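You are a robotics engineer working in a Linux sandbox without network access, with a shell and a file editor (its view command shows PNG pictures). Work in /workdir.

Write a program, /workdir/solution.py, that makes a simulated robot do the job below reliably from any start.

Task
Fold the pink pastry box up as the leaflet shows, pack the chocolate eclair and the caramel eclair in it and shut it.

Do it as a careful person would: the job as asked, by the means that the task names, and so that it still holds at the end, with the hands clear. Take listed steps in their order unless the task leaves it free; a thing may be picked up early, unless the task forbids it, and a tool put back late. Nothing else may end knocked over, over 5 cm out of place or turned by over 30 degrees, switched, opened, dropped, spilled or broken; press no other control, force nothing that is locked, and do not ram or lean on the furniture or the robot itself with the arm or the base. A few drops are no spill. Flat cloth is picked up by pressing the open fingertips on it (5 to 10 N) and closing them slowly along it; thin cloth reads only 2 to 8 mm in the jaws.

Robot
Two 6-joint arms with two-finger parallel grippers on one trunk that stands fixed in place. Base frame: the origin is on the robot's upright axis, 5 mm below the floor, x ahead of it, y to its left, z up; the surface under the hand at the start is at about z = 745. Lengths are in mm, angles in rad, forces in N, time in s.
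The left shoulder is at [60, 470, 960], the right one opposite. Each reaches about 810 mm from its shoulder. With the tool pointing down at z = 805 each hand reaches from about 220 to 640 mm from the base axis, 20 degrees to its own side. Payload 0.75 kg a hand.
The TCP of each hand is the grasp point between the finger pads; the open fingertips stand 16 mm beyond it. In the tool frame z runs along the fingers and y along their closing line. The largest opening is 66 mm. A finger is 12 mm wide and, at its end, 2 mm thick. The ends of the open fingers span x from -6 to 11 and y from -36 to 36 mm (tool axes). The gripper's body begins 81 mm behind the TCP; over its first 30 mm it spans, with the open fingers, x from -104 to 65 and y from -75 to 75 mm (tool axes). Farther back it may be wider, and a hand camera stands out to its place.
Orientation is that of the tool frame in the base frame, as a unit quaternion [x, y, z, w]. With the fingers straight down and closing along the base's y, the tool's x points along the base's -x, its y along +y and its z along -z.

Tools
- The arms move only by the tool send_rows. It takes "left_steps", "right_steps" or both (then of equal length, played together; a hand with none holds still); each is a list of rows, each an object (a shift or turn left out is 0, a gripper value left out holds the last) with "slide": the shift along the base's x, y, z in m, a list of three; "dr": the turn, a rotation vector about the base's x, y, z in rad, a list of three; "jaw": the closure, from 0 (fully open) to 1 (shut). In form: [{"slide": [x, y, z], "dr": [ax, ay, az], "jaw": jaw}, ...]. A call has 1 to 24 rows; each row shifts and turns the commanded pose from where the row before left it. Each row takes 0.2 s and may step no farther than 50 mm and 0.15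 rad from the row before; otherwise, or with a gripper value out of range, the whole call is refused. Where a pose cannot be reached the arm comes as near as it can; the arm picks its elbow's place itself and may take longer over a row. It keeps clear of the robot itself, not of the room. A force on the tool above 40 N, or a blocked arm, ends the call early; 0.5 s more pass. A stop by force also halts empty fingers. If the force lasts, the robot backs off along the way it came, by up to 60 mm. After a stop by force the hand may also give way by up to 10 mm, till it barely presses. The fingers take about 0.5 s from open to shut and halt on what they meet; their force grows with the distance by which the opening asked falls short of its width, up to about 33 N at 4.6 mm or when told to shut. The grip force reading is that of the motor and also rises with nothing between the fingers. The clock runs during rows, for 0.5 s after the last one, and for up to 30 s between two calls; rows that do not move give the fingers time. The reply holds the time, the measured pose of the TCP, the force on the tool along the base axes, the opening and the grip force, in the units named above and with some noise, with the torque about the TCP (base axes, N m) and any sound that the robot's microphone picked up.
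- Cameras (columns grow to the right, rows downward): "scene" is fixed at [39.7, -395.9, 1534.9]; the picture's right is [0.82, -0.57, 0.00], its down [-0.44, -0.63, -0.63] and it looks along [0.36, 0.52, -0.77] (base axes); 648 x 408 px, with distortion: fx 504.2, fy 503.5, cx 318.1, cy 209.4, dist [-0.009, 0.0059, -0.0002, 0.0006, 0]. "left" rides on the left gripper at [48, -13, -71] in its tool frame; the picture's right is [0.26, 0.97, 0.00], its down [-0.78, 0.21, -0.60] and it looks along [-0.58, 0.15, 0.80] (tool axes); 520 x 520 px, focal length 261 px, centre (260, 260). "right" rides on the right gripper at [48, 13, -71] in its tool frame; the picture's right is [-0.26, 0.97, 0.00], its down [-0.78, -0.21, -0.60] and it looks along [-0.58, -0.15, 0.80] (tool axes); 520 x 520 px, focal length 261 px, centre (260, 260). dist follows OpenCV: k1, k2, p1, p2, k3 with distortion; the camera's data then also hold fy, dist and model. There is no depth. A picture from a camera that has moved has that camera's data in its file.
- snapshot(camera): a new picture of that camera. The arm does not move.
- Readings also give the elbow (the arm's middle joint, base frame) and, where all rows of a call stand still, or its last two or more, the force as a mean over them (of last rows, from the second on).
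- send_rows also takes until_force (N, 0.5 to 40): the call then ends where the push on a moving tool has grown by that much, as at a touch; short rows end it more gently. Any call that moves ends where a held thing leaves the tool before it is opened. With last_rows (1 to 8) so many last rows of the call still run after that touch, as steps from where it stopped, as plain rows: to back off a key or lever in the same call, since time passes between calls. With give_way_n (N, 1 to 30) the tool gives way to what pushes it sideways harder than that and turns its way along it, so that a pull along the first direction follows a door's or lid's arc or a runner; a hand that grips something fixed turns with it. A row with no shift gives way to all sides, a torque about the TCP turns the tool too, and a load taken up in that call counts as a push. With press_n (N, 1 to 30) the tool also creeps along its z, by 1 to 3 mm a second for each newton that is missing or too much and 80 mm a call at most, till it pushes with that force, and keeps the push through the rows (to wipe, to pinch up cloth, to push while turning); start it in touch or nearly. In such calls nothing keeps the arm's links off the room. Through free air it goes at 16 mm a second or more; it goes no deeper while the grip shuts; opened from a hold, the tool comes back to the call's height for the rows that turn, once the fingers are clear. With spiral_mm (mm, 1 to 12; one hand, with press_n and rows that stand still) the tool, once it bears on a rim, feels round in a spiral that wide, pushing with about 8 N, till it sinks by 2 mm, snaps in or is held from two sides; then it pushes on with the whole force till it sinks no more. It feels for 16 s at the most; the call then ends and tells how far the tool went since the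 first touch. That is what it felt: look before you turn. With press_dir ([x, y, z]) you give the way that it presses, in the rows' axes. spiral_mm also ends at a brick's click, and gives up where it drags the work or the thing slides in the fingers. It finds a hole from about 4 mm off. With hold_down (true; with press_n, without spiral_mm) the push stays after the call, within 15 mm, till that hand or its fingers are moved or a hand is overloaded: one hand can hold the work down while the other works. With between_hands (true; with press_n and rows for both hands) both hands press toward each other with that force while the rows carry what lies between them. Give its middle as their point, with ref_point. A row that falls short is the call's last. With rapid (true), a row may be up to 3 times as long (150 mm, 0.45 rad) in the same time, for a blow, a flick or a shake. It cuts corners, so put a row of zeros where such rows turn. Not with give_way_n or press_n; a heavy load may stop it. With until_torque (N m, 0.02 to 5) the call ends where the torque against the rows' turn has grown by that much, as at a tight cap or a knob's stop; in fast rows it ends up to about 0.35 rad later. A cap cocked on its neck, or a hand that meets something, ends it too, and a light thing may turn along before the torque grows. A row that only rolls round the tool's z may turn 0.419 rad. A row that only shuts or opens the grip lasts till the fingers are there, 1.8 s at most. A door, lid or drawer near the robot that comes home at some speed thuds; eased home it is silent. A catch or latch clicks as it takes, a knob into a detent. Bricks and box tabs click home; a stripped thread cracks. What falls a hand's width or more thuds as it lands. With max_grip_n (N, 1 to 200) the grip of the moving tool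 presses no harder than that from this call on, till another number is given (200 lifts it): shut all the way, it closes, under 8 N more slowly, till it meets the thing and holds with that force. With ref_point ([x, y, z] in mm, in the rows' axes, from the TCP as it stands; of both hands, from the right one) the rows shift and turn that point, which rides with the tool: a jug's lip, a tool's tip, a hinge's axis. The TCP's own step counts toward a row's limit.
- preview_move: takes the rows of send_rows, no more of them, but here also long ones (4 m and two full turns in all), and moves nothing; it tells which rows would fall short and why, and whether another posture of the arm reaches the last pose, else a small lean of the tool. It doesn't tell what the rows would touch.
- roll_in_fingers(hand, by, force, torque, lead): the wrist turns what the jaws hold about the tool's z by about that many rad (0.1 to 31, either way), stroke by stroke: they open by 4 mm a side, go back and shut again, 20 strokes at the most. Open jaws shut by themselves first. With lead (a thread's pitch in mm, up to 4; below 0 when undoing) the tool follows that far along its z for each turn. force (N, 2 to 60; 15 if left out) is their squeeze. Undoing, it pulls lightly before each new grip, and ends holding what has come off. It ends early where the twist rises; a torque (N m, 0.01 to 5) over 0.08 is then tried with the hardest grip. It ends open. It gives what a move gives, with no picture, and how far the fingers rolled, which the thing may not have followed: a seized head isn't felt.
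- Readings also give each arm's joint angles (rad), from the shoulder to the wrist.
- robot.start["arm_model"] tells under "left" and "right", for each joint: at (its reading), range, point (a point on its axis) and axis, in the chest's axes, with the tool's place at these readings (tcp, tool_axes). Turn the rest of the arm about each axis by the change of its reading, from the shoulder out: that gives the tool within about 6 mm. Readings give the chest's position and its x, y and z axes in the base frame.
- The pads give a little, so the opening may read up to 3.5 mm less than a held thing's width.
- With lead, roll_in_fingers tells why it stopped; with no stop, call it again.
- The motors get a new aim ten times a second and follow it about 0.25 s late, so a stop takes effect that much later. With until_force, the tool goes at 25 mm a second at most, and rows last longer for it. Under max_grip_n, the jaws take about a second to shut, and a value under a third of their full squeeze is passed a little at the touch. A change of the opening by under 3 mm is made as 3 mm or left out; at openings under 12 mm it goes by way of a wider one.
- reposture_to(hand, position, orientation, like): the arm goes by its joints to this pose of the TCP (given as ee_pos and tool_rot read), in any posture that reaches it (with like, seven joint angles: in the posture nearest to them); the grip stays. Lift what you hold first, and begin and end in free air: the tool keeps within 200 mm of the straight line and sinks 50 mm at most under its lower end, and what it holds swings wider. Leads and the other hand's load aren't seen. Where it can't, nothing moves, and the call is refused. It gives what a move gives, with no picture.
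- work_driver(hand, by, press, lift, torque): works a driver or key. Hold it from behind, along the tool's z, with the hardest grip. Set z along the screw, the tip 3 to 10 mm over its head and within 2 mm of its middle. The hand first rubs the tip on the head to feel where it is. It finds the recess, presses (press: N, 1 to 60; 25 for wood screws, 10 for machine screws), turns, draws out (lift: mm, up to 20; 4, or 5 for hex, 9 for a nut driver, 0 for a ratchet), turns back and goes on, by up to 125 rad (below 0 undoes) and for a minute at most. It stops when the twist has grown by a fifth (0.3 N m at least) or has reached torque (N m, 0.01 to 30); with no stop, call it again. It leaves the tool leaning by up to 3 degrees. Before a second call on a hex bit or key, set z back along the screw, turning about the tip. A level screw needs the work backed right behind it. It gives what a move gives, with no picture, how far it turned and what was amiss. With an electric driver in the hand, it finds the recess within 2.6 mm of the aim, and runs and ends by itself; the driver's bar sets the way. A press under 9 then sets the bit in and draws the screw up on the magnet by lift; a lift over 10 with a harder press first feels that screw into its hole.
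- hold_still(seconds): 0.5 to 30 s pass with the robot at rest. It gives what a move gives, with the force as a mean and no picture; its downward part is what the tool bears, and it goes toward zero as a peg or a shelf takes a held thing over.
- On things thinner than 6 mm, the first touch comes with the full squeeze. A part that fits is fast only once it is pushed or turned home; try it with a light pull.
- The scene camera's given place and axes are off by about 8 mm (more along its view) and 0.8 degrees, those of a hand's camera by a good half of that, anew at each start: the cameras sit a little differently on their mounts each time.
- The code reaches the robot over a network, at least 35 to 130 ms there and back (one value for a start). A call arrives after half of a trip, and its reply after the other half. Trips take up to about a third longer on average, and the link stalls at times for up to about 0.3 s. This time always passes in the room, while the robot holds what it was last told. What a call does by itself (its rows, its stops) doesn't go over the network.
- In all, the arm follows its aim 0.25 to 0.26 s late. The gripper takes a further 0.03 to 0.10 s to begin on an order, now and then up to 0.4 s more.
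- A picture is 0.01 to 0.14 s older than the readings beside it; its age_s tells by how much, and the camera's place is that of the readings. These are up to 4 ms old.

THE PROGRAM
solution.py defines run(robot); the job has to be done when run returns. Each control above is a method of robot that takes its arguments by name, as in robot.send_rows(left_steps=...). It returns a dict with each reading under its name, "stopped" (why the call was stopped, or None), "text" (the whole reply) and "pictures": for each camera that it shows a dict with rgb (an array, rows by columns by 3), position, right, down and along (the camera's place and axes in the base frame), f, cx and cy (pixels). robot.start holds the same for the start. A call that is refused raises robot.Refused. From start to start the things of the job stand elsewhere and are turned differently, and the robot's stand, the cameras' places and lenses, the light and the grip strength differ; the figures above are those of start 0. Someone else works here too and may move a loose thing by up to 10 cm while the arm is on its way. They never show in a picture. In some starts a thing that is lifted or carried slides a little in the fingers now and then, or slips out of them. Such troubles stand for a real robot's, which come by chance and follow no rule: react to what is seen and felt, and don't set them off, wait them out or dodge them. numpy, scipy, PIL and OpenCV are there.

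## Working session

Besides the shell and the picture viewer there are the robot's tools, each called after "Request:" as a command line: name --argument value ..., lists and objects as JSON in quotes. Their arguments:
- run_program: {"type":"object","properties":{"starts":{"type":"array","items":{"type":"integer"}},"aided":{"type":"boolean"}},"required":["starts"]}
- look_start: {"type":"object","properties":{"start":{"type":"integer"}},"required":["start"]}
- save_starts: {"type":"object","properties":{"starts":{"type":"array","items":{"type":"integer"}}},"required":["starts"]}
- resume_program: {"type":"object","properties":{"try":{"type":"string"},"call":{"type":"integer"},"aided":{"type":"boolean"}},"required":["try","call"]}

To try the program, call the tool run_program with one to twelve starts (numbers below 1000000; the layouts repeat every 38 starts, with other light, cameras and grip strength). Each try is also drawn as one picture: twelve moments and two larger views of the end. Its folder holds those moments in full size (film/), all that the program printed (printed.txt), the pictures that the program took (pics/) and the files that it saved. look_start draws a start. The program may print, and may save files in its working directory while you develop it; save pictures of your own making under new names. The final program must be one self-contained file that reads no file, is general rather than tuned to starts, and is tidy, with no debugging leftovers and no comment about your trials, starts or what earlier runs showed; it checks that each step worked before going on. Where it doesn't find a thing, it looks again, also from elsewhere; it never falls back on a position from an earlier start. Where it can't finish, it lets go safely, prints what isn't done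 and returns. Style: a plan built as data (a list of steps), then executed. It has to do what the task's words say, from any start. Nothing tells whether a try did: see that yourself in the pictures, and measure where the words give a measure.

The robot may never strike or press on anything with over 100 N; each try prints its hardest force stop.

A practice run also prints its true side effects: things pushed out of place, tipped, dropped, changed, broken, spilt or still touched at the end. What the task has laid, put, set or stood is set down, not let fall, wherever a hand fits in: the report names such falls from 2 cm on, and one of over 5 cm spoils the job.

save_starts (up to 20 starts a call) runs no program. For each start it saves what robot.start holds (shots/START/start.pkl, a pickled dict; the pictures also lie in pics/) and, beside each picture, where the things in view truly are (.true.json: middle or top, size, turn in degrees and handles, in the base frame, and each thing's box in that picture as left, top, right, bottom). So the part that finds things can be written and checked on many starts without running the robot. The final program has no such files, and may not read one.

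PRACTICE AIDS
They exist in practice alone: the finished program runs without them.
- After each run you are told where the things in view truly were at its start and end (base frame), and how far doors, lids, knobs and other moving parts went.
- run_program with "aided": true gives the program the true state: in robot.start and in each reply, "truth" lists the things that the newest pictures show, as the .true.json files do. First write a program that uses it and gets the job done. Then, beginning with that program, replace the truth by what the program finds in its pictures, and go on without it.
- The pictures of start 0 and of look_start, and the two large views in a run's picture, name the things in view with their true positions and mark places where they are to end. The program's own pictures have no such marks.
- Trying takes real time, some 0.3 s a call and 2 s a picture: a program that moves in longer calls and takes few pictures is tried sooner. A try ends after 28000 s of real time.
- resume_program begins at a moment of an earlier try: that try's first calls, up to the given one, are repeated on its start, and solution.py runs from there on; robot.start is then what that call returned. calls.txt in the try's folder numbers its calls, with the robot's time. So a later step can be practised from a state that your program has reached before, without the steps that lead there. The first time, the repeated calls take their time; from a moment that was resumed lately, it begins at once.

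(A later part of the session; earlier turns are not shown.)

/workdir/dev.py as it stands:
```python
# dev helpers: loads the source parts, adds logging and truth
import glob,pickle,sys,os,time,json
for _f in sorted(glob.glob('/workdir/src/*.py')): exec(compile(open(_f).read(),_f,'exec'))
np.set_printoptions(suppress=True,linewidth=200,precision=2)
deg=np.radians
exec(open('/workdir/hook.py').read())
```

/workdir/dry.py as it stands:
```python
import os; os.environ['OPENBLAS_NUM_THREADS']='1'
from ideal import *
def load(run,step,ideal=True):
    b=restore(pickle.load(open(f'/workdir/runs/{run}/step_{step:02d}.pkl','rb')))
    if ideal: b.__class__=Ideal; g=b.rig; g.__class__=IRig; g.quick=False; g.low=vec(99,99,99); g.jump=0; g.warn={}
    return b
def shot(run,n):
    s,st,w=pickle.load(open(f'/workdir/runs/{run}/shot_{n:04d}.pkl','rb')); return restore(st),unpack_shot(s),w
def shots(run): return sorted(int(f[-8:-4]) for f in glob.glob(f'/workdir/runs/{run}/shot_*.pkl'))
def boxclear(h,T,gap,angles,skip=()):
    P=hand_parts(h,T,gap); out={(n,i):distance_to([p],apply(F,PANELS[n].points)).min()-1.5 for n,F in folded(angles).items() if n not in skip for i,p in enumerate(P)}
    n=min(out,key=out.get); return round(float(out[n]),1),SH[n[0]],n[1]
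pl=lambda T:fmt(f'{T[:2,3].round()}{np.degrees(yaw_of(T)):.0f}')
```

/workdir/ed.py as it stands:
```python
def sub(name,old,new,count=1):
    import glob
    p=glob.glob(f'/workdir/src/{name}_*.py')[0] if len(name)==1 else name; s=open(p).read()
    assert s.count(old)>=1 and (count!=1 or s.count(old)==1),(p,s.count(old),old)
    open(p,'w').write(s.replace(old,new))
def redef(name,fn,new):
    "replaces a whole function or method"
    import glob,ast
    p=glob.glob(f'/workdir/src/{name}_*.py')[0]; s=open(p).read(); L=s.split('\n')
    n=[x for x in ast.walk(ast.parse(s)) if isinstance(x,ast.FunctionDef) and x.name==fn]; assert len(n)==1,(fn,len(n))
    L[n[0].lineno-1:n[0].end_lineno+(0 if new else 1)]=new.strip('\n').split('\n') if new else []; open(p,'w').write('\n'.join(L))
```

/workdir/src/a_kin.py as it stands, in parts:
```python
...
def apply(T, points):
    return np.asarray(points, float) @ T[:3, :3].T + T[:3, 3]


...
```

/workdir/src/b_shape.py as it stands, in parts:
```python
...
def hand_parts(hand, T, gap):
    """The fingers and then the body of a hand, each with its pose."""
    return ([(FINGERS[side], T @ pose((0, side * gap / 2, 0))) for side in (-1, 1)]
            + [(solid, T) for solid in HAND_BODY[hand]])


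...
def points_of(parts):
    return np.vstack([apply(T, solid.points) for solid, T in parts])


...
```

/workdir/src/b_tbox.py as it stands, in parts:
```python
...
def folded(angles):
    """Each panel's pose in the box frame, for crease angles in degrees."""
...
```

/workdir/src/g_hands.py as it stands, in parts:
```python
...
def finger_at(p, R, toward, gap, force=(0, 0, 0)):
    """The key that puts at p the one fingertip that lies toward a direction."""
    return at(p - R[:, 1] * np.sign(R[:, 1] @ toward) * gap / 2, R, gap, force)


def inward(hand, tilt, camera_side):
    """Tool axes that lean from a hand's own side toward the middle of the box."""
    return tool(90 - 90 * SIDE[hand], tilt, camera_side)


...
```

```bash
cd /workdir && cat src/i_fold.py
```

```text
# ---------------------------------------------------------------- folding

class Folder(Arranger):
    """The folds of the leaflet. Card springs back by about two fifths, so each crease is folded well past its place."""

    def require(self, name, low, high):
        if not low <= self.angles[name] <= high:
            raise Failure(f"the {name} crease stands at {self.angles[name]:.0f} degrees")

    def pry(self, hand, crease, y, length, push, lift, angle, aside=0, later=()):
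        """Raises a flat panel by friction: one finger pushes on its cut edge and rises on an arc."""
        out, R = vec(-SIDE[hand], 0, 0), inward(hand, 12, FRONTWARD)

        def key(radius, z, force=(0, 0, 0)):
            return finger_at(out * (crease + radius) + (0, y, z), R, out, OPEN, force)

        def arc(angles):
            return [key(length * cos(a), level + length * sin(a), (0, aside, 0) - push * (out * cos(a) + UP * sin(a))
                        + lift * min(1, 0.3 + a / 20) * (UP * cos(a) - out * sin(a))) for a in angles]

        self.reach(hand, key(length + 8, 70).T, OPEN, later)
        self.look(hand)
        self.reach(hand, key(length + 8, 20).T, OPEN, later)
        self.go(hand, key(length + 7, 7), key(length + 5, 0, -2 * UP), speed=35)
        level = self.sinking(hand)
        self.go(hand, key(length, level, (0, aside, -2) - push * out), speed=10)
        self.go(hand, *arc(np.degrees(vec(2, 4, 6, 8) / length)), speed=10)
        if angle:
            self.go(hand, *arc(np.arange(np.degrees(12 / length), angle + 1, 4)), speed=40)
        self.go(hand, key(length + 8, 1 + 0.6 * max(8, length * sin(angle))), speed=30, rows=3)

    def pry_up(self, name, *how):
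        """Pries until the panel's edge stays high enough for a finger to slip under it."""
        crease, y, length, push, *rest = how
        for more in (0, 2, 4):
            if self.angles[name] > 12:
                return
            self.pry(LEFT, crease, y, length, push + more, *rest)
            self.expect(12, {name: 14})
            self.shift(LEFT, (-10, 0, 60), speed=100)
            self.look(LEFT)
        self.require(name, 12, 70)

    def grip_wing(self):
        """Takes the lid by its left wing."""
        later = [Key(self.wing_grip(back, 0, 45 - 0.4 * back)) for back in range(20, 141, 20)]
        if self.angles["back"] < 15:
            if self.angles["left wing"] <= 12:
                self.pin_down(RIGHT, 45, 155, tool(150, 42, (1, -1, 0)))
                self.pry_up("left wing", 71.9, 165, 45.8, 9, 3, 45)
            self.pin_down(RIGHT, 60, -22, tool(140, 50, (1, -1, 0)))
            self.look(LEFT)
            R = inward(LEFT, 50, FRONTWARD)
            first, *under = (finger_at(vec(x, 165, z), R, -UP, 40) for x, z in ((-135, 22), (-125, 9), (-92, 7)))
            self.reach(LEFT, first.T, 40, later)
            self.go(LEFT, *under)
            self.angles["left wing"] = 45
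        else:
            self.pin_down(RIGHT, 60, -22, tool(140, 50, (1, -1, 0)))
            self.reach(LEFT, self.wing_grip() @ pose((0, 0, -50)), 40, later)
            self.go(LEFT, Key(self.wing_grip()))
        self.go(LEFT, Key(self.wing_grip(), 0), rows=6)
        self.check_grip(LEFT, "wing")

    def wing_grip(self, *angles):
        """The left hand's pose on the wing, for angles of the back wall, the lid and the wing."""
        return self.frame("left wing", **dict(zip(("back", "lid", "left wing"), angles))) @ pose((-85, 168, CARD / 2), inward(LEFT, 90, FRONTWARD))

    def raise_back(self):
        """Rolls the lid over the floor, presses the back wall down on it and bends the lid out of the way."""
        def pressing(angle, off, force=(0, 0, 0), R=tool(205, 38, FRONTWARD)):
            return at(apply(self.frame("back", back=angle), (20, 98, -off)), R, None, force)

        self.grip_wing()
        start = vec(*(self.angles[name] for name in ("back", "lid", "left wing")))
        self.expect(30, {"back": 60, "lid": 0, "left wing": 10})
        self.go(LEFT, *(Key(self.wing_grip(*angles)) for angles in np.linspace(start, (110, 0, -12), 12)), Key(self.wing_grip(120, 0, -12)))
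        self.check_grip(LEFT, "wing")
        self.holding[RIGHT], T = None, self.here(RIGHT)
        self.go(RIGHT, Key(T), Key(pose(10 * UP) @ T), at((150, -10, 40), T[:3, :3]), at((175, -5, 70), T[:3, :3]), speed=120)
        self.go(LEFT, Key(self.wing_grip(130, 0, -12), None, -UP), Key(self.wing_grip(140, 0, -12), None, -2 * UP))
        self.angles["back"] = 135
        self.reach(RIGHT, pose((130, 30, 110), tool(205, 38, FRONTWARD)), 0, [pressing(155, 3), pressing(100, 4, R=tool(210, 55, FRONTWARD))])
        self.angles["back"] = 80
        self.go(RIGHT, pressing(135, 25), pressing(136, 3), speed=80)
        self.together({RIGHT: [pressing(angle, 3, (0, -4, -force)) for angle, force in ((143, 8), (149, 13), (155, 16))],
                       LEFT: [Key(self.wing_grip(*angles)) for angles in ((143, -5, -12), (149, -28, -10), (155, -56, -4))]}, 40)
        for force in (20, 24):
            if self.sinking(RIGHT) > 2:
                self.go(RIGHT, pressing(155, 3, (0, -3, -force)), rows=4)
        self.rig.wait(4.6)
        self.together({RIGHT: [pressing(145, 3, (0, -3, -8)), pressing(135, 3, (0, -2, -3)),
                               pressing(120, 4, (0, -1, -1), tool(210, 45, FRONTWARD)), pressing(100, 4, R=tool(210, 55, FRONTWARD))],
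                       LEFT: [Key(self.wing_grip(back, lid, 0)) for back, lid in ((145, -38), (135, -30), (120, -28), (100, -28))]}, 50)
        self.go(RIGHT, at((100, 68, 52), tool(200, 55, FRONTWARD)), at((170, 68, 65), tool(180, 50, FRONTWARD)), speed=120)
        self.expect(12, {"back": 85, "lid": -24, "left wing": 8, "right wing": 0, "left back ear": -15, "right back ear": -15})
        self.check_grip(LEFT, "wing")
        self.place = self.places["walls"]
        self.go(LEFT, Key(self.wing_grip(90, -26, 5)))
        self.shift(LEFT, gap=40)
        self.shift(LEFT, (-55, 0, 0))
        self.look(*HANDS, spread=10, anew=True)
        self.require("back", 70, 100)

    def raise_front(self):
        """Rolls the front wall up by its ear, eases it to let the fingers slip on along it, and keeps hold of it."""
        def under(x, z, gap=40):
            return finger_at(vec(x, -88, z), inward(LEFT, 55, FRONTWARD), -UP, gap)

        def rolled(angle, x, gap, force=0):
            R = inward(LEFT, np.interp(angle, (10, 90), (55, 45)), (0, -cos(angle), sin(angle)))
            wall = self.frame("front", front=angle)
            return finger_at(apply(wall, (x, -88, 0)), R, -wall[:3, 2], gap, force * wall[:3, 2])

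        self.pin_down(RIGHT, 36, -15, rolled_tool(170, 41, -90))
        if self.angles["front"] < 25:
            self.pry_up("left front ear", 80, -72, 47.3, 7, 1.5, 46, 1)
            self.reach(LEFT, under(-140, 20).T, 40, [rolled(20, -80, 12), rolled(90, -40, 12)])
            self.go(LEFT, under(-132, 9), under(-110, 8), under(-94, 6.5, 30), under(-83, 7, 13), speed=40)
            self.expect(25, {"front": 45, "left front ear": 15})
            self.go(LEFT, *(rolled(angle, -80, 12, 3.5) for angle in range(20, 91, 10)), speed=40)
            self.go(LEFT, rolled(62, -82, 22), rolled(62, -62, 22), speed=40)
        else:
            entry = rolled(self.angles["front"] - 18, -64, 40)
            self.reach(LEFT, pose((-80, 0, 0)) @ entry.T, 40, [entry, rolled(90, -40, 22)])
            self.go(LEFT, entry, rolled(62, -60, 30, 3), speed=40)
        self.go(LEFT, rolled(78, -52, 22, 2), rolled(90, -40, 22, 3), speed=40)
        self.go(LEFT, at((-40, -51.5, 37), inward(LEFT, 45, UP), 0, (0, 1, 0)), rows=5)
        self.holding[LEFT] = "front"
        self.shift(LEFT, force=-7 * UP, rows=3)
        self.check_grip(LEFT, "front wall")
        self.let_go(RIGHT)
        self.expect(8, {"front": 88})
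        self.look(RIGHT, anew=True)
        self.require("front", 75, 100)

    def steady(self, hand):
        """Has the other hand hold the front wall, and frees this one."""
        other = OTHER[hand]
        if self.holding[other] != "front" or self.holding[hand]:
            self.hold_front(other, 15 if self.angles[other + " outer"] > 60 else 24)
            self.let_go(hand)
            self.expect(6, {"front": 88})
            self.look(hand, anew=True)

    def fold_ear(self, hand, wall):
        """Sweeps an ear round with the shut fingers. A back wall that nothing holds yet leans out under the push."""
        s, name = -SIDE[hand], f"{hand} {wall} ear"
        R = inward(hand, 42, (s, 0.5, -1)) if wall == "front" else tool(90 + 73 * s, 51, (0, 1, 0))

        def pushing(angle, force=0):
            leaning = 68 if wall == "back" and not self.locked else self.angles[wall]
            angles = {name: angle, wall: np.interp(angle, (70, 140), (self.angles[wall], leaning))}
            return Key(touching(name, angles, (s * 114, 84 if wall == "back" else -84), R), 0, force * folded(angles)[name][:3, 2])

        self.steady(hand)
        start = self.angles[name]
        ready = pushing(start - 15).T
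        self.reach(hand, ready @ pose((0, 0, -60)), 0, [pushing(60), pushing(155)])
        self.expect(25, {name: 85})
        self.go(hand, Key(ready), *(pushing(angle, 1.5) for angle in np.linspace(start + 15, 155, 10)))
        self.rig.wait(3)
        self.go(hand, *(pushing(angle) for angle in np.linspace(135, 60, 6)), speed=80)
        self.draw_back(hand, 35)
        self.expect(12, {name: 85} if self.locked else {name: 85, wall: self.angles[wall]})
        self.look(hand, anew=True)
        self.require(name, 65, 110)

    def straighten_back(self, hand):
        """Pushes the back wall upright again by a wing; folding its ears makes it lean out."""
        R = inward(hand, 60, -FRONTWARD)
        self.steady(hand)
        for beyond in (102, 108, 114):
            if self.angles["back"] > 84:
                break
            keys = [at(apply(self.frame(hand + " wing", back=angle), (-SIDE[hand] * 105, 168, -6)), R)
                    for angle in np.linspace(self.angles["back"] - 8, beyond, 6)]
            self.reach(hand, keys[0].T @ pose((0, 0, -40)), 0)
            self.go(hand, *keys)
            self.go(hand, *keys[4:1:-1])
            self.draw_back(hand, 45)
            self.expect(8, {"back": 85, "lid": self.angles["lid"], hand + " wing": self.angles[hand + " wing"]})
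            self.look(hand, anew=True)
        self.require("back", 78, 97)

    def side_keys(self, hand, y, *stations):
        """A station: the finger (1 outer, -1 inner), its way out and up, the tilt, the opening, the push out and up."""
        out = vec(-SIDE[hand], 0, 0)
        return [finger_at(out * x + (0, y, z), rot((np.interp(x, (90, 150), (0.38, 0)), 0, 0)) @ inward(hand, tilt, FRONTWARD),
                          finger * out, gap, outward * out + upward * UP) for finger, x, z, tilt, gap, outward, upward in stations]

    def raise_side(self, hand):
        """Gets a finger under a side's far edge, rolls the outer wall upright and bends the inner wall over into the box."""
        def rolling(outer, bend=38, out=20, off=2, force=2):
            a = outer + bend
            return (1, 83.2 + 62 * cos(outer) + out * cos(a) + off * sin(a), 1.5 + 62 * sin(outer) + out * sin(a) - off * cos(a),
                    55, 50, -force * sin(a), force * cos(a))

        def run(*stations, y=-15, speed=50):
            self.go(hand, *self.side_keys(hand, y, *stations), speed=speed)

        def enter(station):
            self.reach(hand, self.side_keys(hand, -15, station)[0].T, station[4], later)
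            self.expect(30, {hand + " outer": 30, hand + " top": 40, hand + " inner": 20})

        outer, bend = self.angles[hand + " outer"], self.angles[hand + " top"] + self.angles[hand + " inner"]
        later = self.side_keys(hand, -15, rolling(15), rolling(90), (-1, 79, 16, 0, 0, 0, 0))
        if outer > 30 and bend > 65:
            x, z = 93 + 48 * cos(outer), 42 * sin(outer) - 5
            enter((1, x + 35, z + 50, 35, OPEN, 0, 0))
            return run((1, x, z, 35, OPEN, 0, 0), (1, 92, 42, 35, OPEN, -2, 0), (1, 96, 44, 15, 62, -1, -1))
        if 62 * sin(outer) + 53 * sin(outer + bend) > 30:
            enter(rolling(outer, bend / 2, 85, 8, 0))
            run(rolling(outer, bend, 45, 12, 0), rolling(outer + 5, bend, 25))
        else:
            self.pry(hand, 144, -24, 54.1, 8, 2.3, 0, later=later)
            run((1, 205, 7, 25, OPEN, 0, 0), y=-24)
            run((1, 203, 0, 25, OPEN, 0, -2), y=-24, speed=30)
            level = self.sinking(hand)
            run((1, 197.5, level, 25, OPEN, -7, -1), y=-24, speed=10)
            run((1, 197, level + 8, 25, OPEN, -7, 1.5), y=-24, speed=12)
            self.expect(30, {hand + " outer": 30, hand + " top": 20, hand + " inner": 20})
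            run((1, 195, 20, 34, OPEN, -6, 2), (1, 187, 38, 50, OPEN, -3, 2), (1, 165, 45, 55, 58, -2, 1.5), y=-24, speed=30)
        run(*(rolling(angle) for angle in np.linspace(max(30, outer + 10), 90, 5)))
        run((1, 56, 77, 50, 40, -1, -3))
        run((1, 50, 77, 35, 0, -1, -2.5), (-1, 44, 77, 10, 0, -1, -2.5))
        run((-1, 44, 77, 10, 60, -1, -2.5))

    def push_tab(self, hand):
        """Squeezes a rolled side together, so that its tab rides on the floor, and drags the tab into its slot with a light grip."""
        self.go(hand, *self.side_keys(hand, -15, (-1, 79, 18, 0, 0, 0, 0)), speed=50, rows=5)
        self.check_grip(hand, "side wall", 3)
        self.rig.grip(hand, 0, 9)
        self.rig.wait(0.6)
        self.shift(hand, -3 * UP, force=-16 * UP, rows=4)
        self.shift(hand, -4 * UP, force=-18 * UP, rows=6)
        self.shift(hand, 2 * UP)
        self.rig.grip(hand, 20, 200)

    def tab_is_home(self):
        return any("click" in sound for sound in self.rig.sounds)

    def tuck_side(self, hand):
        """Turns the inner wall down inside the ears, and pushes its tab until it clicks into the slot in the floor."""
        def run(*stations, rows):
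            self.go(hand, *self.side_keys(hand, -15, *stations), speed=50, rows=rows)

        self.expect(20, {hand + " outer": 50, hand + " top": 47, hand + " inner": 60})
        run((-1, 40, 60, 10, 60, 0, -2.5), (-1, 45, 42, 8, 50, 1, -2.5), (-1, 56, 27, 4, 35, 1.5, -2), rows=10)
        run((-1, 60, 19, 2, 30, 2, -1), (-1, 63, 16.5, 2, 24, 2, -1), rows=4)
        for _ in range(3):
            self.push_tab(hand)
            if self.tab_is_home():
                self.expect(6, {hand + " outer": 90, hand + " top": 90, hand + " inner": 90})
                return self.shift(hand, (0, -15, 65), 30)
            run((-1, 69, 21, 0, 20, 0, 0), rows=3)
        raise Failure(f"the {hand} tab does not click into its slot")

    def press_ridge(self, hand):
        ridge = self.side_keys(hand, -5, (1, 78, 60, 0, 0, 0, 0))[0].T
        self.reach(hand, pose(18 * UP) @ ridge, 0)
        for force in (8, 14, 20):
            self.go(hand, Key(pose(2 * UP) @ ridge), Key(ridge, 0, -force * UP), speed=30)
            if self.tab_is_home():
                break
        self.go(hand, Key(ridge), Key(pose((0, -10, 30)) @ ridge))

    def fold_side(self, hand):
        """Rolls a side over its two ears, which have to stand clear of it, and locks it."""
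        self.steady(hand)
        if self.angles[hand + " outer"] < 75:
            for wall in ("back", "front"):
                if self.angles[f"{hand} {wall} ear"] < 76 and self.angles[hand + " outer"] < 15:
                    self.fold_ear(hand, wall)
            self.straighten_back(hand)
            self.raise_side(hand)
            self.rig.sounds.clear()
            self.tuck_side(hand)
        self.press_ridge(hand)
        self.expect(4, {"back": 89, "front": 89, f"{hand} front ear": 90, f"{hand} back ear": 90})
        self.expect(8, {hand + " outer": 90, hand + " top": 90, hand + " inner": 90})
        self.look(hand, anew=True)
        self.require(hand + " outer", 75, 110)
        self.locked.add(hand)
        self.settle("front", "back", *(f"{hand} {part}" for part in ("front ear", "back ear", "outer", "top", "inner")))

    def twist(self, hand, name, spot, pointing, camera_side, angle):
        """Pinches a panel of the lid near its free edge and turns it about its crease."""
        def key(a, gap=0):
            return Key(self.frame(name, **{name: a}) @ pose((*spot, CARD / 2), axes_from((*pointing, 0), (*camera_side, 0))), gap)

        start, rest = self.angles[name], 0.56 * angle
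        self.reach(hand, key(start).T @ pose((0, 0, -45)), 30, [key(a) for a in np.linspace(start, angle, 5)])
        self.go(hand, key(start, 30), key(start))
        self.check_grip(hand, name)
        self.expect(15, {name: rest})
        self.go(hand, *(key(a) for a in np.linspace(start, angle, 13)), speed=80)
        self.rig.wait(3)
        self.go(hand, *(key(a) for a in np.linspace(angle, rest, 6)), key(rest, 20), speed=80)
        self.draw_back(hand, 40)
        self.look(hand, anew=True)

    def present_lid(self, hand, place):
        """Has the other hand hold the lid with the box at one of its places, and frees this one."""
        if not any(self.holding.values()) and np.abs(difference(self.place, self.places[place]) * WEIGHTS).max() > 35:
            self.bring(self.places[place])
        self.hold_lid(OTHER[hand])
        self.let_go(hand)
        self.stand_by(hand)
        self.carry(OTHER[hand], self.places[place])
        self.look(hand, spread=8, anew=True)

    def fold_wing(self, hand):
        s, name = -SIDE[hand], hand + " wing"
        self.present_lid(hand, "wings")
        if self.angles[name] < 55:
            self.twist(hand, name, (s * 105, 174), (-s * sin(25), -cos(25)), (s, 0), 128)
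        self.require(name, 55, 125)
        self.hold_lid(hand)
        self.rig.wait(2)

    def fold_flap(self):
        self.present_lid(RIGHT, "lid")
        self.twist(RIGHT, "flap", (25, 242), (-cos(53), -sin(53)), (0, -1), 110)
        self.require("flap", 45, 85)

    def astride(self, lid, flap, slant, gap, force=0, out=35):
        """The right hand's key with its front finger on the flap or, without a flap angle, with its rear finger on the lid."""
        R = axes_from((-cos(38), -sin(38) * cos(slant), sin(38) * sin(slant)), (-1, 0, 0))
        T = touching("lid", {}, (5, 167.5), R, gap, 1) if flap is None else touching("flap", {"flap": flap}, (5, 206.1 + out), R, gap, -1)
        return Key(self.frame("lid", lid=lid) @ T, gap, -force * UP)

    def bend_flap_in(self):
        """Sets the right hand astride the lid's front corner. The left one steadies an upright lid meanwhile."""
        if self.angles["lid"] < 20 and not self.holding[LEFT]:
            self.present_lid(RIGHT, "lid")
        lid = self.angles["lid"]
        self.reach(RIGHT, self.astride(lid, 35, 5, 54, out=42).T, 54, [self.astride(a, 114, 36, 45) for a in (max(lid, 5), 64)])
        self.go(RIGHT, *(self.astride(lid, flap, slant, 54, force) for flap, slant, force in ((55, 5, 0), (70, 10, 2), (85, 18, 2.5), (100, 28, 2.5))), speed=40)
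        if self.holding[LEFT]:
            held, lid = inv(self.frame("lid")) @ self.here(LEFT), 5
            self.together({RIGHT: [self.astride(a, 100, 28, 54, 2) for a in (-4, lid)], LEFT: [Key(self.frame("lid", lid=a) @ held) for a in (-4, lid)]}, 40)
            self.expect(8, {"lid": lid})
            self.let_go(LEFT)
            self.go(LEFT, at((-160, -20, 150), tool(10, 62, UP)))
        self.expect(8, {"lid": lid, "flap": 100})
        self.glance()

    def swing_lid(self):
        """Brings the lid down with the flap bent to pass inside the front wall; then the front finger lifts off and the rear one pushes on."""
        if self.angles["lid"] < 60:
            self.bend_flap_in()
            for lid in np.linspace(self.angles["lid"], 64, 6)[1:]:
                self.go(RIGHT, *(self.astride(a, 114, 36, 45, 2.5) for a in (lid - 4, lid)), speed=50)
                self.expect(20, {"lid": 0.65 * lid, "flap": 75})
                if self.rig.lag(RIGHT) > 10:
                    raise Failure("the lid jams")
            self.go(RIGHT, *(self.astride(lid, None, *rest) for lid, *rest in ((68, 44, 46, 4), (73, 60, 48, 5), (79, 76, 52, 6), (88, 90, 56, 6))), speed=30)
            self.rig.wait(1)
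            self.expect(10, {"lid": 86, "flap": 92} if self.rig.lag(RIGHT) < 12 else {"lid": 50, "flap": 75})
            self.shift(RIGHT, 50 * UP)
            self.look(LEFT, RIGHT)
        self.require("lid", 60, 102)

    def press_lid(self):
        R = inward(RIGHT, 35, UP)
        self.reach(RIGHT, pose((0, -30, 120), R), 0)
        self.go(RIGHT, *(at((0, -30, z), R, 0, -force * UP) for z, force in ((85, 4), (60, 4), (60, 12))), speed=25)
        self.rig.wait(3)
        self.go(RIGHT, at((0, -30, 60), R), at((0, -30, 110), R))
        self.expect(6, {"lid": 90, "flap": 90, "left wing": 95, "right wing": 95})
        self.look(RIGHT, LEFT, anew=True)
        self.require("lid", 86, 105)
        self.settle("lid", "flap", "left wing", "right wing")
```

```bash
cd /workdir && cat ideal.py && cat src/g_hands.py
```

```text
# kinematic dry run without robot or vision
from dev import *
class IRig(Rig):
    quick=True
    def joints(s,h): return s.aim[h] if h in s.aim else Rig.joints(s,h)
    def gap(s,h): return 30 if s.loads[h] else s.opening[h]
    def anchor(s,*a): pass
    def grip(s,h,g,n): s.opening[h]=g
    def wait(s,t): pass
    def play(s,paths):
        n=len(next(iter(paths.values())))
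        for i in range(n):
            for h,p in paths.items():
                s.jump=max(s.jump,np.abs(p[i][0]-s.aim[h]).max()); s.aim[h],s.opening[h],s.force[h]=p[i]
            if i%3==0 or i==n-1:
                P={h:hand_parts(h,s.goal(h),s.opening[h]) for h in HANDS}; body=np.vstack([points_of(P[h][2:]) for h in paths])
                c=vec(99 if s.quick else hands_apart(*P.values()),STAND.distance(body).min(),body[:,2].min()-735)
                if c.min()<5 and not s.quick:
                    import traceback; w=' '.join(f'{f.name}:{f.lineno}' for f in traceback.extract_stack()[-7:-1] if f.name not in('go','together','trace','<module>','travel','swing','reach'))
                    s.warn[w]=np.minimum(s.warn.get(w,99),c).round()
                s.low=np.minimum(s.low,c)
    def travel(s,h,q,gap,*a):
        if not s.quick: return Rig.travel(s,h,q,gap,*a)
        s.aim[h]=q; s.play({h:[(q,gap,np.zeros(3))]})
START=pickle.load(open('/workdir/shots/36/start.pkl','rb'))
def spot(x,y,a): return pose((x,y,735),rot_z(deg(a)))
class Ideal(Packer):
    def __init__(s,place,angles={},quick=True,**places):
        R=type('R',(),{'start':START}); super().__init__(R); g=s.rig=IRig(R); g.quick=True; g.low=vec(99,99,99); g.jump=0; g.warn={}
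        s.place=place; s.angles.update(angles); s.places={**dict.fromkeys(('walls','packing','wings','lid'),place),**places}
        for h in HANDS: s.stand_by(h)
        g.quick=quick
    def glance(s,*a,**k): return True
    def peer(s,*a): return s.rig.quick or super().peer(*a)
    def check_grip(s,*a): pass
    def tab_is_home(s): return True
UPB={'back':85,'lid':-24}; ERECT={**UPB,'back':89,'front':89,**{f'{h} {n}':90 for h in HANDS for n in('front ear','back ear','outer','top','inner')}}
def walls(b):
    b.raise_front(); b.fold_ear(RIGHT,'back'); b.fold_ear(RIGHT,'front'); b.fold_ear(LEFT,'front'); b.fold_ear(LEFT,'back'); b.angles['back']=75; b.straighten_back(LEFT); b.fold_side(LEFT); b.fold_side(RIGHT)
def wings(b): b.fold_wing(LEFT); b.fold_wing(RIGHT); b.let_go(RIGHT)
def lid(b): b.fold_flap(); b.swing_lid(); b.press_lid()
PH={'back':(lambda b:b.raise_back(),{}),'walls':(walls,UPB),'wings':(wings,ERECT),'lid':(lid,{**ERECT,'left wing':100,'right wing':100,'lid':-10})}
if __name__=='__main__':
    for n,p in(('back',(350,100,-80)),('walls',(395,50,-90)),('wings',(352,0,-90)),('lid',(378,0,-90))):
        b=Ideal(spot(*p),PH[n][1],False,walls=spot(395,50,-90)); t=time.time()
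        try: PH[n][0](b)
        except Failure as e: import traceback; print(e,[f'{f.name}:{f.lineno}' for f in traceback.extract_tb(e.__traceback__)][1:-2])
        pr(n,b.rig.low,round(b.rig.jump,2),round(time.time()-t),b.rig.warn)


# ---------------------------------------------------------------- holding and carrying

FRONTWARD = vec(0, -1, 0)
LID_HELD = -10


def at(p, R, gap=None, force=(0, 0, 0)):
    return Key(pose(p, R), gap, force)


def finger_at(p, R, toward, gap, force=(0, 0, 0)):
    """The key that puts at p the one fingertip that lies toward a direction."""
    return at(p - R[:, 1] * np.sign(R[:, 1] @ toward) * gap / 2, R, gap, force)


def inward(hand, tilt, camera_side):
    """Tool axes that lean from a hand's own side toward the middle of the box."""
    return tool(90 - 90 * SIDE[hand], tilt, camera_side)


def resting_on(x, y, z, R):
    """The pose at which the shut fingers just touch a level face."""
    return pose((x, y, z - points_of(hand_parts(LEFT, pose(R=R), 0)[:2])[:, 2].min()), R)


def touching(name, angles, spot, R, gap=0, finger=0):
    """The pose at which a finger (-1 or 1; 0 for both) touches a panel's outer face near a spot of the flat blank."""
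    frame, panel = folded(angles)[name], PANELS[name]
    start, card = apply(frame, (*spot, 0)) - R[:, 1] * finger * gap / 2, apply(frame, panel.points - UP * CARD / 2)
    near, far = -3, 40
    for _ in range(9):
        middle = (near + far) / 2
        parts = [part for part, side in zip(hand_parts(LEFT, pose(start - frame[:3, 2] * middle, R), gap), (-1, 1)) if side != -finger]
        points = np.minimum(apply(inv(frame), points_of(parts)), (np.inf, np.inf, CARD / 2))
        near, far = (middle, far) if min(distance_to(parts, card).min(), panel.solid.distance(points).min()) < 0 else (near, middle)
    return pose(start - frame[:3, 2] * far, R)


class Hands(Bench):
    """Moves given in the box frame, and the ways in which one hand steadies the box for the other."""

    def __init__(self, robot):
        super().__init__(robot)
        self.holding = dict.fromkeys(HANDS)
        self.locked = set()

    def frame(self, name, **angles):
        return folded({**self.angles, **angles})[name]

    def here(self, hand):
        return inv(self.place) @ self.rig.goal(hand)

    def reach(self, hand, T, gap=OPEN, later=()):
        """Takes a hand to a pose by a clear way, in a posture that suits the keys that come later."""
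        self.travel(hand, self.place @ T, gap, [self.place @ key.T for key in later])

    def together(self, tracks, speed=60, rows=1):
        self.rig.trace({hand: [Key(self.place @ key.T, key.gap, self.place[:3, :3] @ key.force) for key in keys]
                        for hand, keys in tracks.items()}, speed, rows)

    def go(self, hand, *keys, speed=60, rows=1):
        """Moves one hand. If the other one pins the box down, it braces against this one's push."""
        tracks, other = {hand: keys}, OTHER[hand]
        if self.holding[other] == "down":
            tracks[other] = [Key(self.here(other), None, (-0.6 * key.force[0], -0.6 * key.force[1], self.rig.force[other][2])) for key in keys]
        self.together(tracks, speed, rows)

    def shift(self, hand, by=(0, 0, 0), gap=None, force=(0, 0, 0), speed=60, rows=1):
        self.go(hand, Key(pose(by) @ self.here(hand), gap, force), speed=speed, rows=rows)

    def draw_back(self, hand, by):
        self.shift(hand, -by * self.here(hand)[:3, 2], speed=80)

    def sinking(self, hand):
        """How much higher the fingertips rest than they were told to."""
        return self.rig.tip(hand)[2, 3] - self.rig.goal(hand)[2, 3]

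    def check_grip(self, hand, what, plies=1):
        self.rig.wait(0.4)
        if not (0.7, 2.4, 5.9)[plies - 1] < self.rig.gap(hand) < 3 * plies + 5:
            raise Failure(f"the {hand} hand has no hold of the {what} (opening {self.rig.gap(hand):.1f})")

    def pin_down(self, hand, x, y, R, newtons=16):
        self.let_go(hand)
        T = resting_on(x, y, CARD, R)
        self.reach(hand, pose(15 * UP) @ T, 0)
        self.go(hand, Key(T), Key(T, None, -newtons * UP), speed=40)
        self.holding[hand] = "down"

    def hold_front(self, hand, aside):
        """Pinches the upright front wall from above and leans on it."""
        if self.holding[hand] != "front":
            self.let_go(hand)
            lean = rot((np.radians(90 - self.angles["front"]), 0, 0))
            T = pose(apply(self.frame("front"), (-SIDE[hand] * aside, -88, CARD / 2)), lean @ inward(hand, 45, UP))
            upright = at((-SIDE[hand] * aside, -51.5, 38), inward(hand, 45, UP))
            self.reach(hand, pose(40 * lean[:, 2]) @ T, 24, [Key(T), upright])
            self.go(hand, Key(T), Key(T, 0))
            self.holding[hand] = "front"
            self.check_grip(hand, "front wall")
            self.go(hand, upright)
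            self.shift(hand, force=-7 * UP, rows=2)

    def lid_grip(self, hand, x, before=CARD, behind=0.0, force=0, **angles):
        """The key of a hand that reaches round the lid from its side, its fingertips so far before and behind the outer face."""
        s = -SIDE[hand]
        T = self.frame("lid", **angles) @ pose((s * x, 163, (before - behind) / 2), axes_from((-s * sin(68), -cos(68), 0), (0, 1, 0)))
        return Key(T, before + behind if before > CARD else 0, (-s * force, 0, 0))

    def hold_lid(self, hand):
        """Pinches the upright lid from the side. A wing that is folded up already is squeezed flat onto the lid."""
        if self.holding[hand] in ("lid", "wing"):
            return
        self.let_go(hand)
        if self.angles[hand + " wing"] < 45:
            self.reach(hand, self.lid_grip(hand, 135).T, 40, [self.lid_grip(hand, 50)])
            self.go(hand, Key(self.lid_grip(hand, 50).T), self.lid_grip(hand, 50))
            self.holding[hand] = "lid"
            self.check_grip(hand, "lid")
        else:
            def pushing(angle, force):
                x = 73.5 + 33 * cos(angle) + 1.5 * sin(angle)
                return self.lid_grip(hand, x, 1.5 + 33 * sin(angle) - 1.5 * cos(angle), np.interp(x, (45, 60), (2, 13)), force)

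            self.reach(hand, self.lid_grip(hand, 115, 38, 10).T, 48, [self.lid_grip(hand, 41), self.lid_grip(hand, 41, lid=5)])
            self.go(hand, self.lid_grip(hand, 95, 36, 13))
            self.holding[hand] = "wing"
            self.go(hand, *(pushing(angle, 3) for angle in range(70, 131, 15)), pushing(145, 2), pushing(160, 0), self.lid_grip(hand, 41), speed=40)
            self.expect(4, {hand + " wing": 172})
            self.check_grip(hand, "folded wing", 2)
        self.go(hand, Key(self.frame("lid", lid=LID_HELD) @ inv(self.frame("lid")) @ self.here(hand), None, -2 * UP))
        self.expect(6, {"lid": LID_HELD})

    def let_go(self, hand):
        held, self.holding[hand] = self.holding[hand], None
        T = self.here(hand)
        if held == "down":
            self.go(hand, Key(T), Key(pose(25 * UP) @ T))
        elif held == "front":
            self.go(hand, Key(T), Key(T, 24))
            self.shift(hand, 40 * UP)
            if not self.locked:
                self.expect(15, {"front": 55})
        elif held == "lid":
            self.shift(hand, gap=32)
            self.go(hand, Key(self.lid_grip(hand, 135).T))
        elif held == "wing":
            self.go(hand, *(self.lid_grip(hand, *station) for station in ((43, 15, 3), (48, 32, 5), (55, 54, 12), (110, 54, 12))), speed=50)
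            self.expect(12, {hand + " wing": 100})

    def carry(self, hand, place):
        """Slides the box by what the hand holds of it."""
        T, force = self.here(hand), self.rig.force[hand]
        if np.abs(difference(place, self.place) * WEIGHTS).max() > 6:
            self.go(hand, Key(T))
            self.place = place
            self.go(hand, Key(T), Key(T, None, force), speed=50)

    def bring(self, place):
        """Slides the folded box to a place by its front wall, lets go and looks at it."""
        if np.abs(difference(self.place, place) * WEIGHTS).max() > 15:
            self.stand_by(RIGHT)
            self.hold_front(LEFT, 15)
            self.carry(LEFT, place)
        self.let_go(LEFT)
        self.look(RIGHT, LEFT, spread=8, anew=True)

    def withdraw(self):
        """Lets go of everything and takes both hands out of the box's way."""
        for hand in sorted(HANDS, key=lambda hand: bool(self.holding[hand])):
            if not self.holding[hand]:
                self.shift(hand, gap=max(self.rig.gap(hand), 24) if self.rig.gap(hand) > 1 else None)
                self.shift(hand, 25 * UP - 45 * self.here(hand)[:3, 2], speed=50)
            self.let_go(hand)
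        for hand in HANDS:
            self.rig.grip(hand, self.rig.opening[hand], 200)
            self.stand_by(hand)
```

```bash
cd /workdir && cat src/k_plan.py src/j_pack.py && cat mc.py | head -60
```

```text
# ---------------------------------------------------------------- the plan

Step = namedtuple("Step", "name action arguments", defaults=((),))
ATTEMPTS = 3
PLAN = [
    Step("find the flat box", Packer.find_blank),
    Step("calibrate the arms on it", Packer.survey, (VANTAGES[0],)),
    Step("find the tray and the free part of the table", Packer.map_table),
    Step("make room between the arms", Packer.make_room),
    Step("slide the flat box between the arms", Packer.slide_blank),
    Step("calibrate the arms there", Packer.survey, (VANTAGES[1],)),
    Step("fold up the back wall", Packer.raise_back),
    Step("fold up the front wall", Packer.raise_front),
    Step("fold in the right back ear", Packer.fold_ear, (RIGHT, "back")),
    Step("fold in the right front ear", Packer.fold_ear, (RIGHT, "front")),
    Step("fold in the left front ear", Packer.fold_ear, (LEFT, "front")),
    Step("fold in the left back ear", Packer.fold_ear, (LEFT, "back")),
    Step("set the back wall upright", Packer.straighten_back, (LEFT,)),
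    Step("fold and lock the left side", Packer.fold_side, (LEFT,)),
    Step("fold and lock the right side", Packer.fold_side, (RIGHT,)),
    Step("pack the chocolate eclair", Packer.pack, ("chocolate",)),
    Step("pack the caramel eclair", Packer.pack, ("caramel",)),
    Step("fold the lid's left wing", Packer.fold_wing, (LEFT,)),
    Step("fold the lid's right wing", Packer.fold_wing, (RIGHT,)),
    Step("fold the tuck flap", Packer.fold_flap),
    Step("lower the lid", Packer.swing_lid),
    Step("press the lid shut", Packer.press_lid),
    Step("put the tray back", Packer.return_tray),
    Step("take the hands away", Packer.withdraw),
]


def attempt(packer, action, *arguments):
    """Runs an action, which checks its own result; gives what went wrong, or None."""
    try:
        action(packer, *arguments)
    except (Failure, packer.robot.Refused) as trouble:
        return trouble


def recover(packer):
    """Takes the hands off after a mishap and finds out how the box stands now."""
    packer.doubts = {name: max(doubt, 12) for name, doubt in packer.doubts.items()}
    return [attempt(packer, Packer.withdraw), packer.table and attempt(packer, Packer.look, *HANDS)]


def run(robot):
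    packer = Packer(robot)
    for number, step in enumerate(PLAN):
        for _ in range(ATTEMPTS):
            trouble = attempt(packer, step.action, *step.arguments)
            if trouble is None:
                break
            print(f"Could not {step.name}: {trouble}.")
            recover(packer)
        else:
            print("Not done: " + "; ".join(step.name for step in PLAN[number:]) + ".")
            return


# ---------------------------------------------------------------- packing

GENTLE = 4
GRIPS = [pose((0, 0, 9 - ECLAIR[2] / 2), rot_y(np.radians(tilt)) @ axes_from(-UP, (1, 0, 0))) for tilt in (12, 22, 0)]
Berth = namedtuple("Berth", "y lean above")
Berth.__doc__ = "Where an eclair lies across the floor, by how many degrees the hand leans away from the lid, and the height of release."
BERTHS = {"chocolate": Berth(25, 20, 5), "caramel": Berth(-13, 0, 4)}


def laid(kind):
    y, lean, above = BERTHS[kind]
    return pose((0, y, CARD + ECLAIR[2] / 2 + above), rot((np.radians(lean), 0, 0)))


class Packer(Folder):
    """Takes the eclairs from the tray to the box."""

    def choose_grip(self, kind, place):
        """The fingertips' pose round an eclair and the same in the eclair's frame, with the box at a place; or None."""
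        box = box_points(place, self.angles)
        for T in sorted((slid(self.eclairs[kind], 0, 0, turn) for turn in (0, np.pi)), key=lambda T: T[:3, 0] @ (T[:3, 3] - shoulder(RIGHT))):
            for grip in GRIPS:
                picks = [pose(up * UP) @ T @ grip for up in (0, 35, 70)]
                lays = [place @ laid(kind) @ pose(up * UP) @ grip for up in (0, 70)]
                if (all(self.can_reach(RIGHT, P, OPEN) for P in picks + lays)
                        and all(distance_to(hand_parts(RIGHT, P, OPEN), box).min() > 15 for P in picks)):
                    return picks[0], grip
        return None

    def place_box_for(self, kind):
        """Has the box stand where the hand gets round the eclair and into the box; best where that holds for both."""
        shifts = sorted(block(range(-40, 41, 20), range(-20, 141, 20)), key=np.linalg.norm)
        places = [self.place] + [slid(self.places["wings"], x, y, 0) for x, y in shifts]
        for kinds in (list(self.eclairs), [kind]):
            for place in places:
                if (place is self.place or self.misfit(STAGES["wings"], place) < 8) and all(self.choose_grip(k, place) for k in kinds):
                    return self.bring(place)
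        raise Failure(f"the {kind} eclair is out of reach")

    def hover(self, kind):
        """Brings the open hand over an eclair, until a look from there shows it where it was expected; gives the grip."""
        for _ in range(6):
            if kind not in self.eclairs:
                self.eclairs[kind] = self.locate_eclair(kind)
            choice = self.choose_grip(kind, self.place)
            if self.holding[LEFT] or not choice:
                self.place_box_for(kind)
                continue
            self.travel(RIGHT, pose(60 * UP) @ choice[0], OPEN, [self.place @ laid(kind) @ pose(70 * UP) @ choice[1]])
            before, grip = choice[0] @ inv(choice[1]), choice[1]
            found = self.eclairs[kind] = find_eclair(self.view(RIGHT, hide_box=True), kind, before, 50)
            if found is None:
                del self.eclairs[kind]
            elif apart(found, before) < 8 and found[:3, 0] @ before[:3, 0] > 0.99:
                return grip
        raise Failure(f"the {kind} eclair cannot be made out")

    def check_load(self, kind):
        if not 22 < self.rig.gap(RIGHT) < 42:
            self.rig.loads[RIGHT] = []
            raise Failure(f"the {kind} eclair is not in the fingers")

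    def pick_up(self, kind):
        grip = self.hover(kind)
        T = self.eclairs.pop(kind) @ grip
        self.rig.trace({RIGHT: [Key(pose(35 * UP) @ T, 56), Key(T)]}, 50)
        self.rig.grip(RIGHT, 0, GENTLE)
        self.rig.wait(0.6)
        self.rig.loads[RIGHT] = [Solid(apply(inv(grip), block(*np.outer(ECLAIR, (-0.5, 0.5)))))]
        self.rig.trace({RIGHT: [Key(pose(40 * UP) @ T)]})
        return T, grip

    def release_at(self, T, up):
        """Lowers what the right hand holds to a pose, opens a little and leaves by the same way."""
        self.rig.trace({RIGHT: [Key(pose(20 * up) @ T)]}, 50)
        self.rig.trace({RIGHT: [Key(T)]}, 25)
        self.rig.grip(RIGHT, self.rig.gap(RIGHT) + 6, GENTLE)
        self.rig.loads[RIGHT] = []
        self.rig.wait(0.6)
        self.rig.trace({RIGHT: [Key(pose(70 * up) @ T)]}, 50)

    def pack(self, kind):
        source, grip = self.pick_up(kind)
        try:
            self.check_load(kind)
            self.reach(RIGHT, laid(kind) @ pose(70 * UP) @ grip, 0)
            before = self.place
            self.glance()
            if apart(self.place, before) > 8:
                self.reach(RIGHT, laid(kind) @ pose(70 * UP) @ grip, 0)
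            self.check_load(kind)
        except Failure:
            if self.rig.loads[RIGHT]:
                self.travel(RIGHT, pose(40 * UP) @ source, 0)
                self.release_at(source, UP)
            raise
        berth = self.place @ laid(kind)
        self.release_at(berth @ grip, berth[:3, 2])
        self.go(RIGHT, Key(pose((0, -15, 100)) @ grip))
        self.rig.grip(RIGHT, OPEN, 200)
        self.look(RIGHT, LEFT, spread=8)
        if apart(self.place @ laid(kind), berth) > 25 or not shows_eclair(self.view(RIGHT), berth):
            raise Failure(f"the {kind} eclair does not lie in the box")
        self.packed.add(kind)
# Monte Carlo of each stage's kinematic feasibility at its stations
from dry import *
import collections
cals=[load(d.split('/')[1],6).rig.arms for d in sorted(glob.glob('runs/061_*/step_06.pkl'))]
rng=np.random.default_rng(0); N=int(sys.argv[1])
for n in sys.argv[2:]:
    for st in STAGES[n.replace('back','flat')].stations:
        C=collections.Counter(); low=vec(99,99,99); J=[]
        for i in range(N):
            b=Ideal(spot(*(vec(*st)+rng.uniform(-1,1,3)*(10,10,4))),PH[n][1],True); b.rig.arms=cals[i%len(cals)]; b.place[2,3]=rng.uniform(730,745)
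            if n in('wings','lid'): b.locked=set(HANDS)
            try: PH[n][0](b)
            except Failure as e: C[' '.join([f'{f.name}:{f.lineno}' for f in traceback.extract_tb(e.__traceback__) if '/src/' in f.filename and f.name not in('go','together','travel')])+str(e)[3:9]]+=1
            low=np.minimum(low,b.rig.low); J.append(b.rig.jump)
        pr(n,st,low[1:].round(),np.median(J).round(2),dict(C)); sys.stdout.flush()
```

```bash
cd /workdir && cat src/b_shape.py && cat > /tmp/t.py <<'E'
import sys; sys.path.insert(0,'/workdir')
from dev import *
def rolled(angle,x,gap,tilt,roll):
    R=inward(LEFT,tilt,(0,-cos(roll),sin(roll)))
    wall=folded({'front':angle})['front']
    return finger_at(apply(wall,(x,-88,0)),R,-wall[:3,2],gap)
def low(k): return points_of(hand_parts(LEFT,k.T,k.gap)[2:])[:,2].min()
def under(x, z, gap=40): return finger_at(vec(x, -88, z), inward(LEFT, 55, FRONTWARD), -UP, gap)
print([round(low(k),1) for k in (under(-132, 9), under(-110, 8), under(-94, 6.5, 30), under(-83, 7, 13))])
for a in (10,20,30,40,50,60,70,90):
    t0=np.interp(a,(10,90),(55,45))
    print(a,[round(low(rolled(a,-80,12,t,r)),1) for t,r in ((t0,a),(50,a),(48,a),(45,a),(t0,max(0,a-20)*9/7))])
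E
python /tmp/t.py; grep -n "def raise_front" -A28 old/src_063/i_fold.py
```

```text
# ---------------------------------------------------------------- clearances

def block(*values):
    """Every combination of one value from each list."""
    return np.stack(np.meshgrid(*values, indexing="ij"), -1).reshape(-1, len(values)).astype(float)


class Solid:
    """A convex part, given as its faces' planes and as points along its edges."""

    def __init__(self, corners, step=9.0):
        hull = ConvexHull(corners)
        self.corners = corners
        self.planes = np.unique(hull.equations.round(4), axis=0)
        edges = {tuple(sorted((face[i - 1], face[i]))) for face in hull.simplices for i in range(3)}
        self.points = np.unique(np.vstack([
            np.linspace(corners[a], corners[b], 2 + int(np.linalg.norm(corners[a] - corners[b]) / step)) for a, b in edges]), axis=0)

    def distance(self, points):
        return (points @ self.planes[:, :3].T + self.planes[:, 3]).max(-1)


FINGER = np.vstack([block((-5, 5), (0, 2), (0,)), block((-23, 15), (5, 22), (-50,)),
                    block((-30, 27), (6, 26), (-65,)), block((-22, 18), (6, 26), (-92,))])
FINGERS = {side: Solid(FINGER * (1, side, 1), 5.0) for side in (-1, 1)}
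HAND_BODY = {hand: [Solid(block(*extent), 14.0) for extent in (
    ((-20, 20), (-76, 76), (-120, -92)), ((18, 63), (-12 * SIDE[hand] - 13, -12 * SIDE[hand] + 13), (-113, -87)),
    ((-117, -58), (-31, 31), (-155, -107)), ((-60, 20), (-22, 22), (-160, -105)), ((-32, 32), (-32, 32), (-240, -150)))]
    for hand in HANDS}
LIMBS = [Solid(block((-90, 45), (-50, 50), (-60, 340)), 40), Solid(block((-36, 36), (-36, 36), (0, 300)), 40)]
STAND = Solid(block((-250, 175), (-605, 605), (795, 837)), 60)


def hand_parts(hand, T, gap):
    """The fingers and then the body of a hand, each with its pose."""
    return ([(FINGERS[side], T @ pose((0, side * gap / 2, 0))) for side in (-1, 1)]
            + [(solid, T) for solid in HAND_BODY[hand]])


def limb_parts(hand, q):
    elbow, wrist, _ = links(hand, q)
    return [(solid, pose(a, axes_from(b - a, wrist - shoulder(hand))))
            for solid, a, b in zip(LIMBS, (shoulder(hand), elbow), (elbow, wrist))]


def points_of(parts):
    return np.vstack([apply(T, solid.points) for solid, T in parts])


def distance_to(parts, points):
    return np.min([solid.distance(apply(inv(T), points)) for solid, T in parts], axis=0)


def hands_apart(a, b):
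    return min(distance_to(a, points_of(b)).min(), distance_to(b, points_of(a)).min())
[np.float64(15.9), np.float64(14.9), np.float64(9.3), np.float64(2.8)]
10 [np.float64(0.0), np.float64(10.3), np.float64(14.4), np.float64(20.5), np.float64(1.8)]
20 [np.float64(8.3), np.float64(15.9), np.float64(20.0), np.float64(26.2), np.float64(10.5)]
30 [np.float64(17.4), np.float64(22.3), np.float64(26.3), np.float64(32.3), np.float64(17.0)]
40 [np.float64(24.5), np.float64(28.0), np.float64(33.4), np.float64(39.1), np.float64(24.8)]
50 [np.float64(22.7), np.float64(22.7), np.float64(28.5), np.float64(37.3), np.float64(33.9)]
60 [np.float64(21.7), np.float64(18.0), np.float64(23.9), np.float64(32.8), np.float64(28.9)]
70 [np.float64(22.1), np.float64(14.9), np.float64(20.6), np.float64(29.3), np.float64(25.3)]
90 [np.float64(30.9), np.float64(17.2), np.float64(22.6), np.float64(30.9), np.float64(30.9)]
107:    def raise_front(self):
108-        """Slips a finger under the front wall by way of its ear, rolls the wall up and keeps hold of it."""
109-        R = inward(LEFT, 55, FRONTWARD)
110-
111-        def rolled(angle):
112-            radius = np.interp(angle, (20, 90), (38, 33))
113-            axes = inward(LEFT, np.interp(angle, (10, 90), (55, 45)), FRONTWARD) @ rot_z(np.interp(angle, (10, 90), (0, -np.pi / 2)))
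114-            normal = vec(0, sin(angle), cos(angle))
115-            return finger_at(apply(self.frame("front", front=angle), (-62, -51.5 - radius, 0)), axes, -normal, 40, 4 * normal)
116-
117-        self.pin_down(RIGHT, 30, -15, rolled_tool(170, 41, -90))
118-        if self.angles["front"] < 15:
119-            self.pry_up("left front ear", 80, -72, 47.3, 7, 1.5, 46, 1)
120-            self.reach(LEFT, finger_at(vec(-140, -88, 20), R, -UP, 40).T, 40, [rolled(20), rolled(90)])
121-            self.go(LEFT, *(finger_at(vec(x, -88, z), R, -UP, 40) for x, z in ((-132, 9), (-110, 8), (-92, 6.5))))
122-            self.go(LEFT, finger_at(vec(-84, -88, 7), R, -UP, 40, (1, 0, 1.5)), finger_at(vec(-66, -88, 9), R, -UP, 40, (2, 0, 3)), speed=30)
123-        else:
124-            entry = rolled(max(self.angles["front"] - 15, 10))
125-            self.reach(LEFT, pose((-80, 0, 0)) @ entry.T, 40, [entry, rolled(90)])
126-            self.go(LEFT, Key(entry.T))
127-        start = max(self.angles["front"], 20)
128-        self.expect(25, {"front": 45, "left front ear": 10})
129-        self.go(LEFT, *(rolled(angle) for angle in np.linspace(start, 90, 8)), speed=50)
130-        self.go(LEFT, at((-62, -51.5, 34.5), rolled(90).T[:3, :3], 0, (0, 2, 0)), rows=6)
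131-        self.holding[LEFT] = "front"
132-        self.shift(LEFT, force=-6 * UP, rows=3)
133-        self.check_grip(LEFT, "front wall")
134-        self.let_go(RIGHT)
135-        self.expect(6, {"front": 88})
```

```bash
cd /workdir && cat > /tmp/e.py <<'E'
import sys; sys.path.insert(0,'/workdir')
from ed import *
sub('i','inward(LEFT, 55, FRONTWARD), -UP, gap)','inward(LEFT, np.interp(gap, (12, 40), (50, 55)), FRONTWARD), -UP, gap)')
sub('i','np.interp(angle, (10, 90), (55, 45)), (0, -cos','np.interp(angle, (20, 70), (50, 45)), (0, -cos')
E
python /tmp/e.py; (python ideal.py &  python mc.py 12 walls; wait) 2>&1 | tail -20
```

```text
walls (395, 50, -90) [54 8] 0.24 {}
back [37.74 30.33 15] 0.22 3 {}
walls [18.94 65.22 12.53] 0.23 6 {}
wings [36.55 97.9 32.61] 0.2 3 {}
lid [37.04 28.97 38.57] 0.23 1 {}
walls (395, 95, -92) [45 8] 0.24 {}
walls (400, 135, -94) [50 8] 0.24 {}
walls (395, 0, -88) [46 8] 0.24 {}
walls (378, 50, -90) [28 9] 0.24 {}
walls (378, 0, -90) [35 9] 0.23 {}
```

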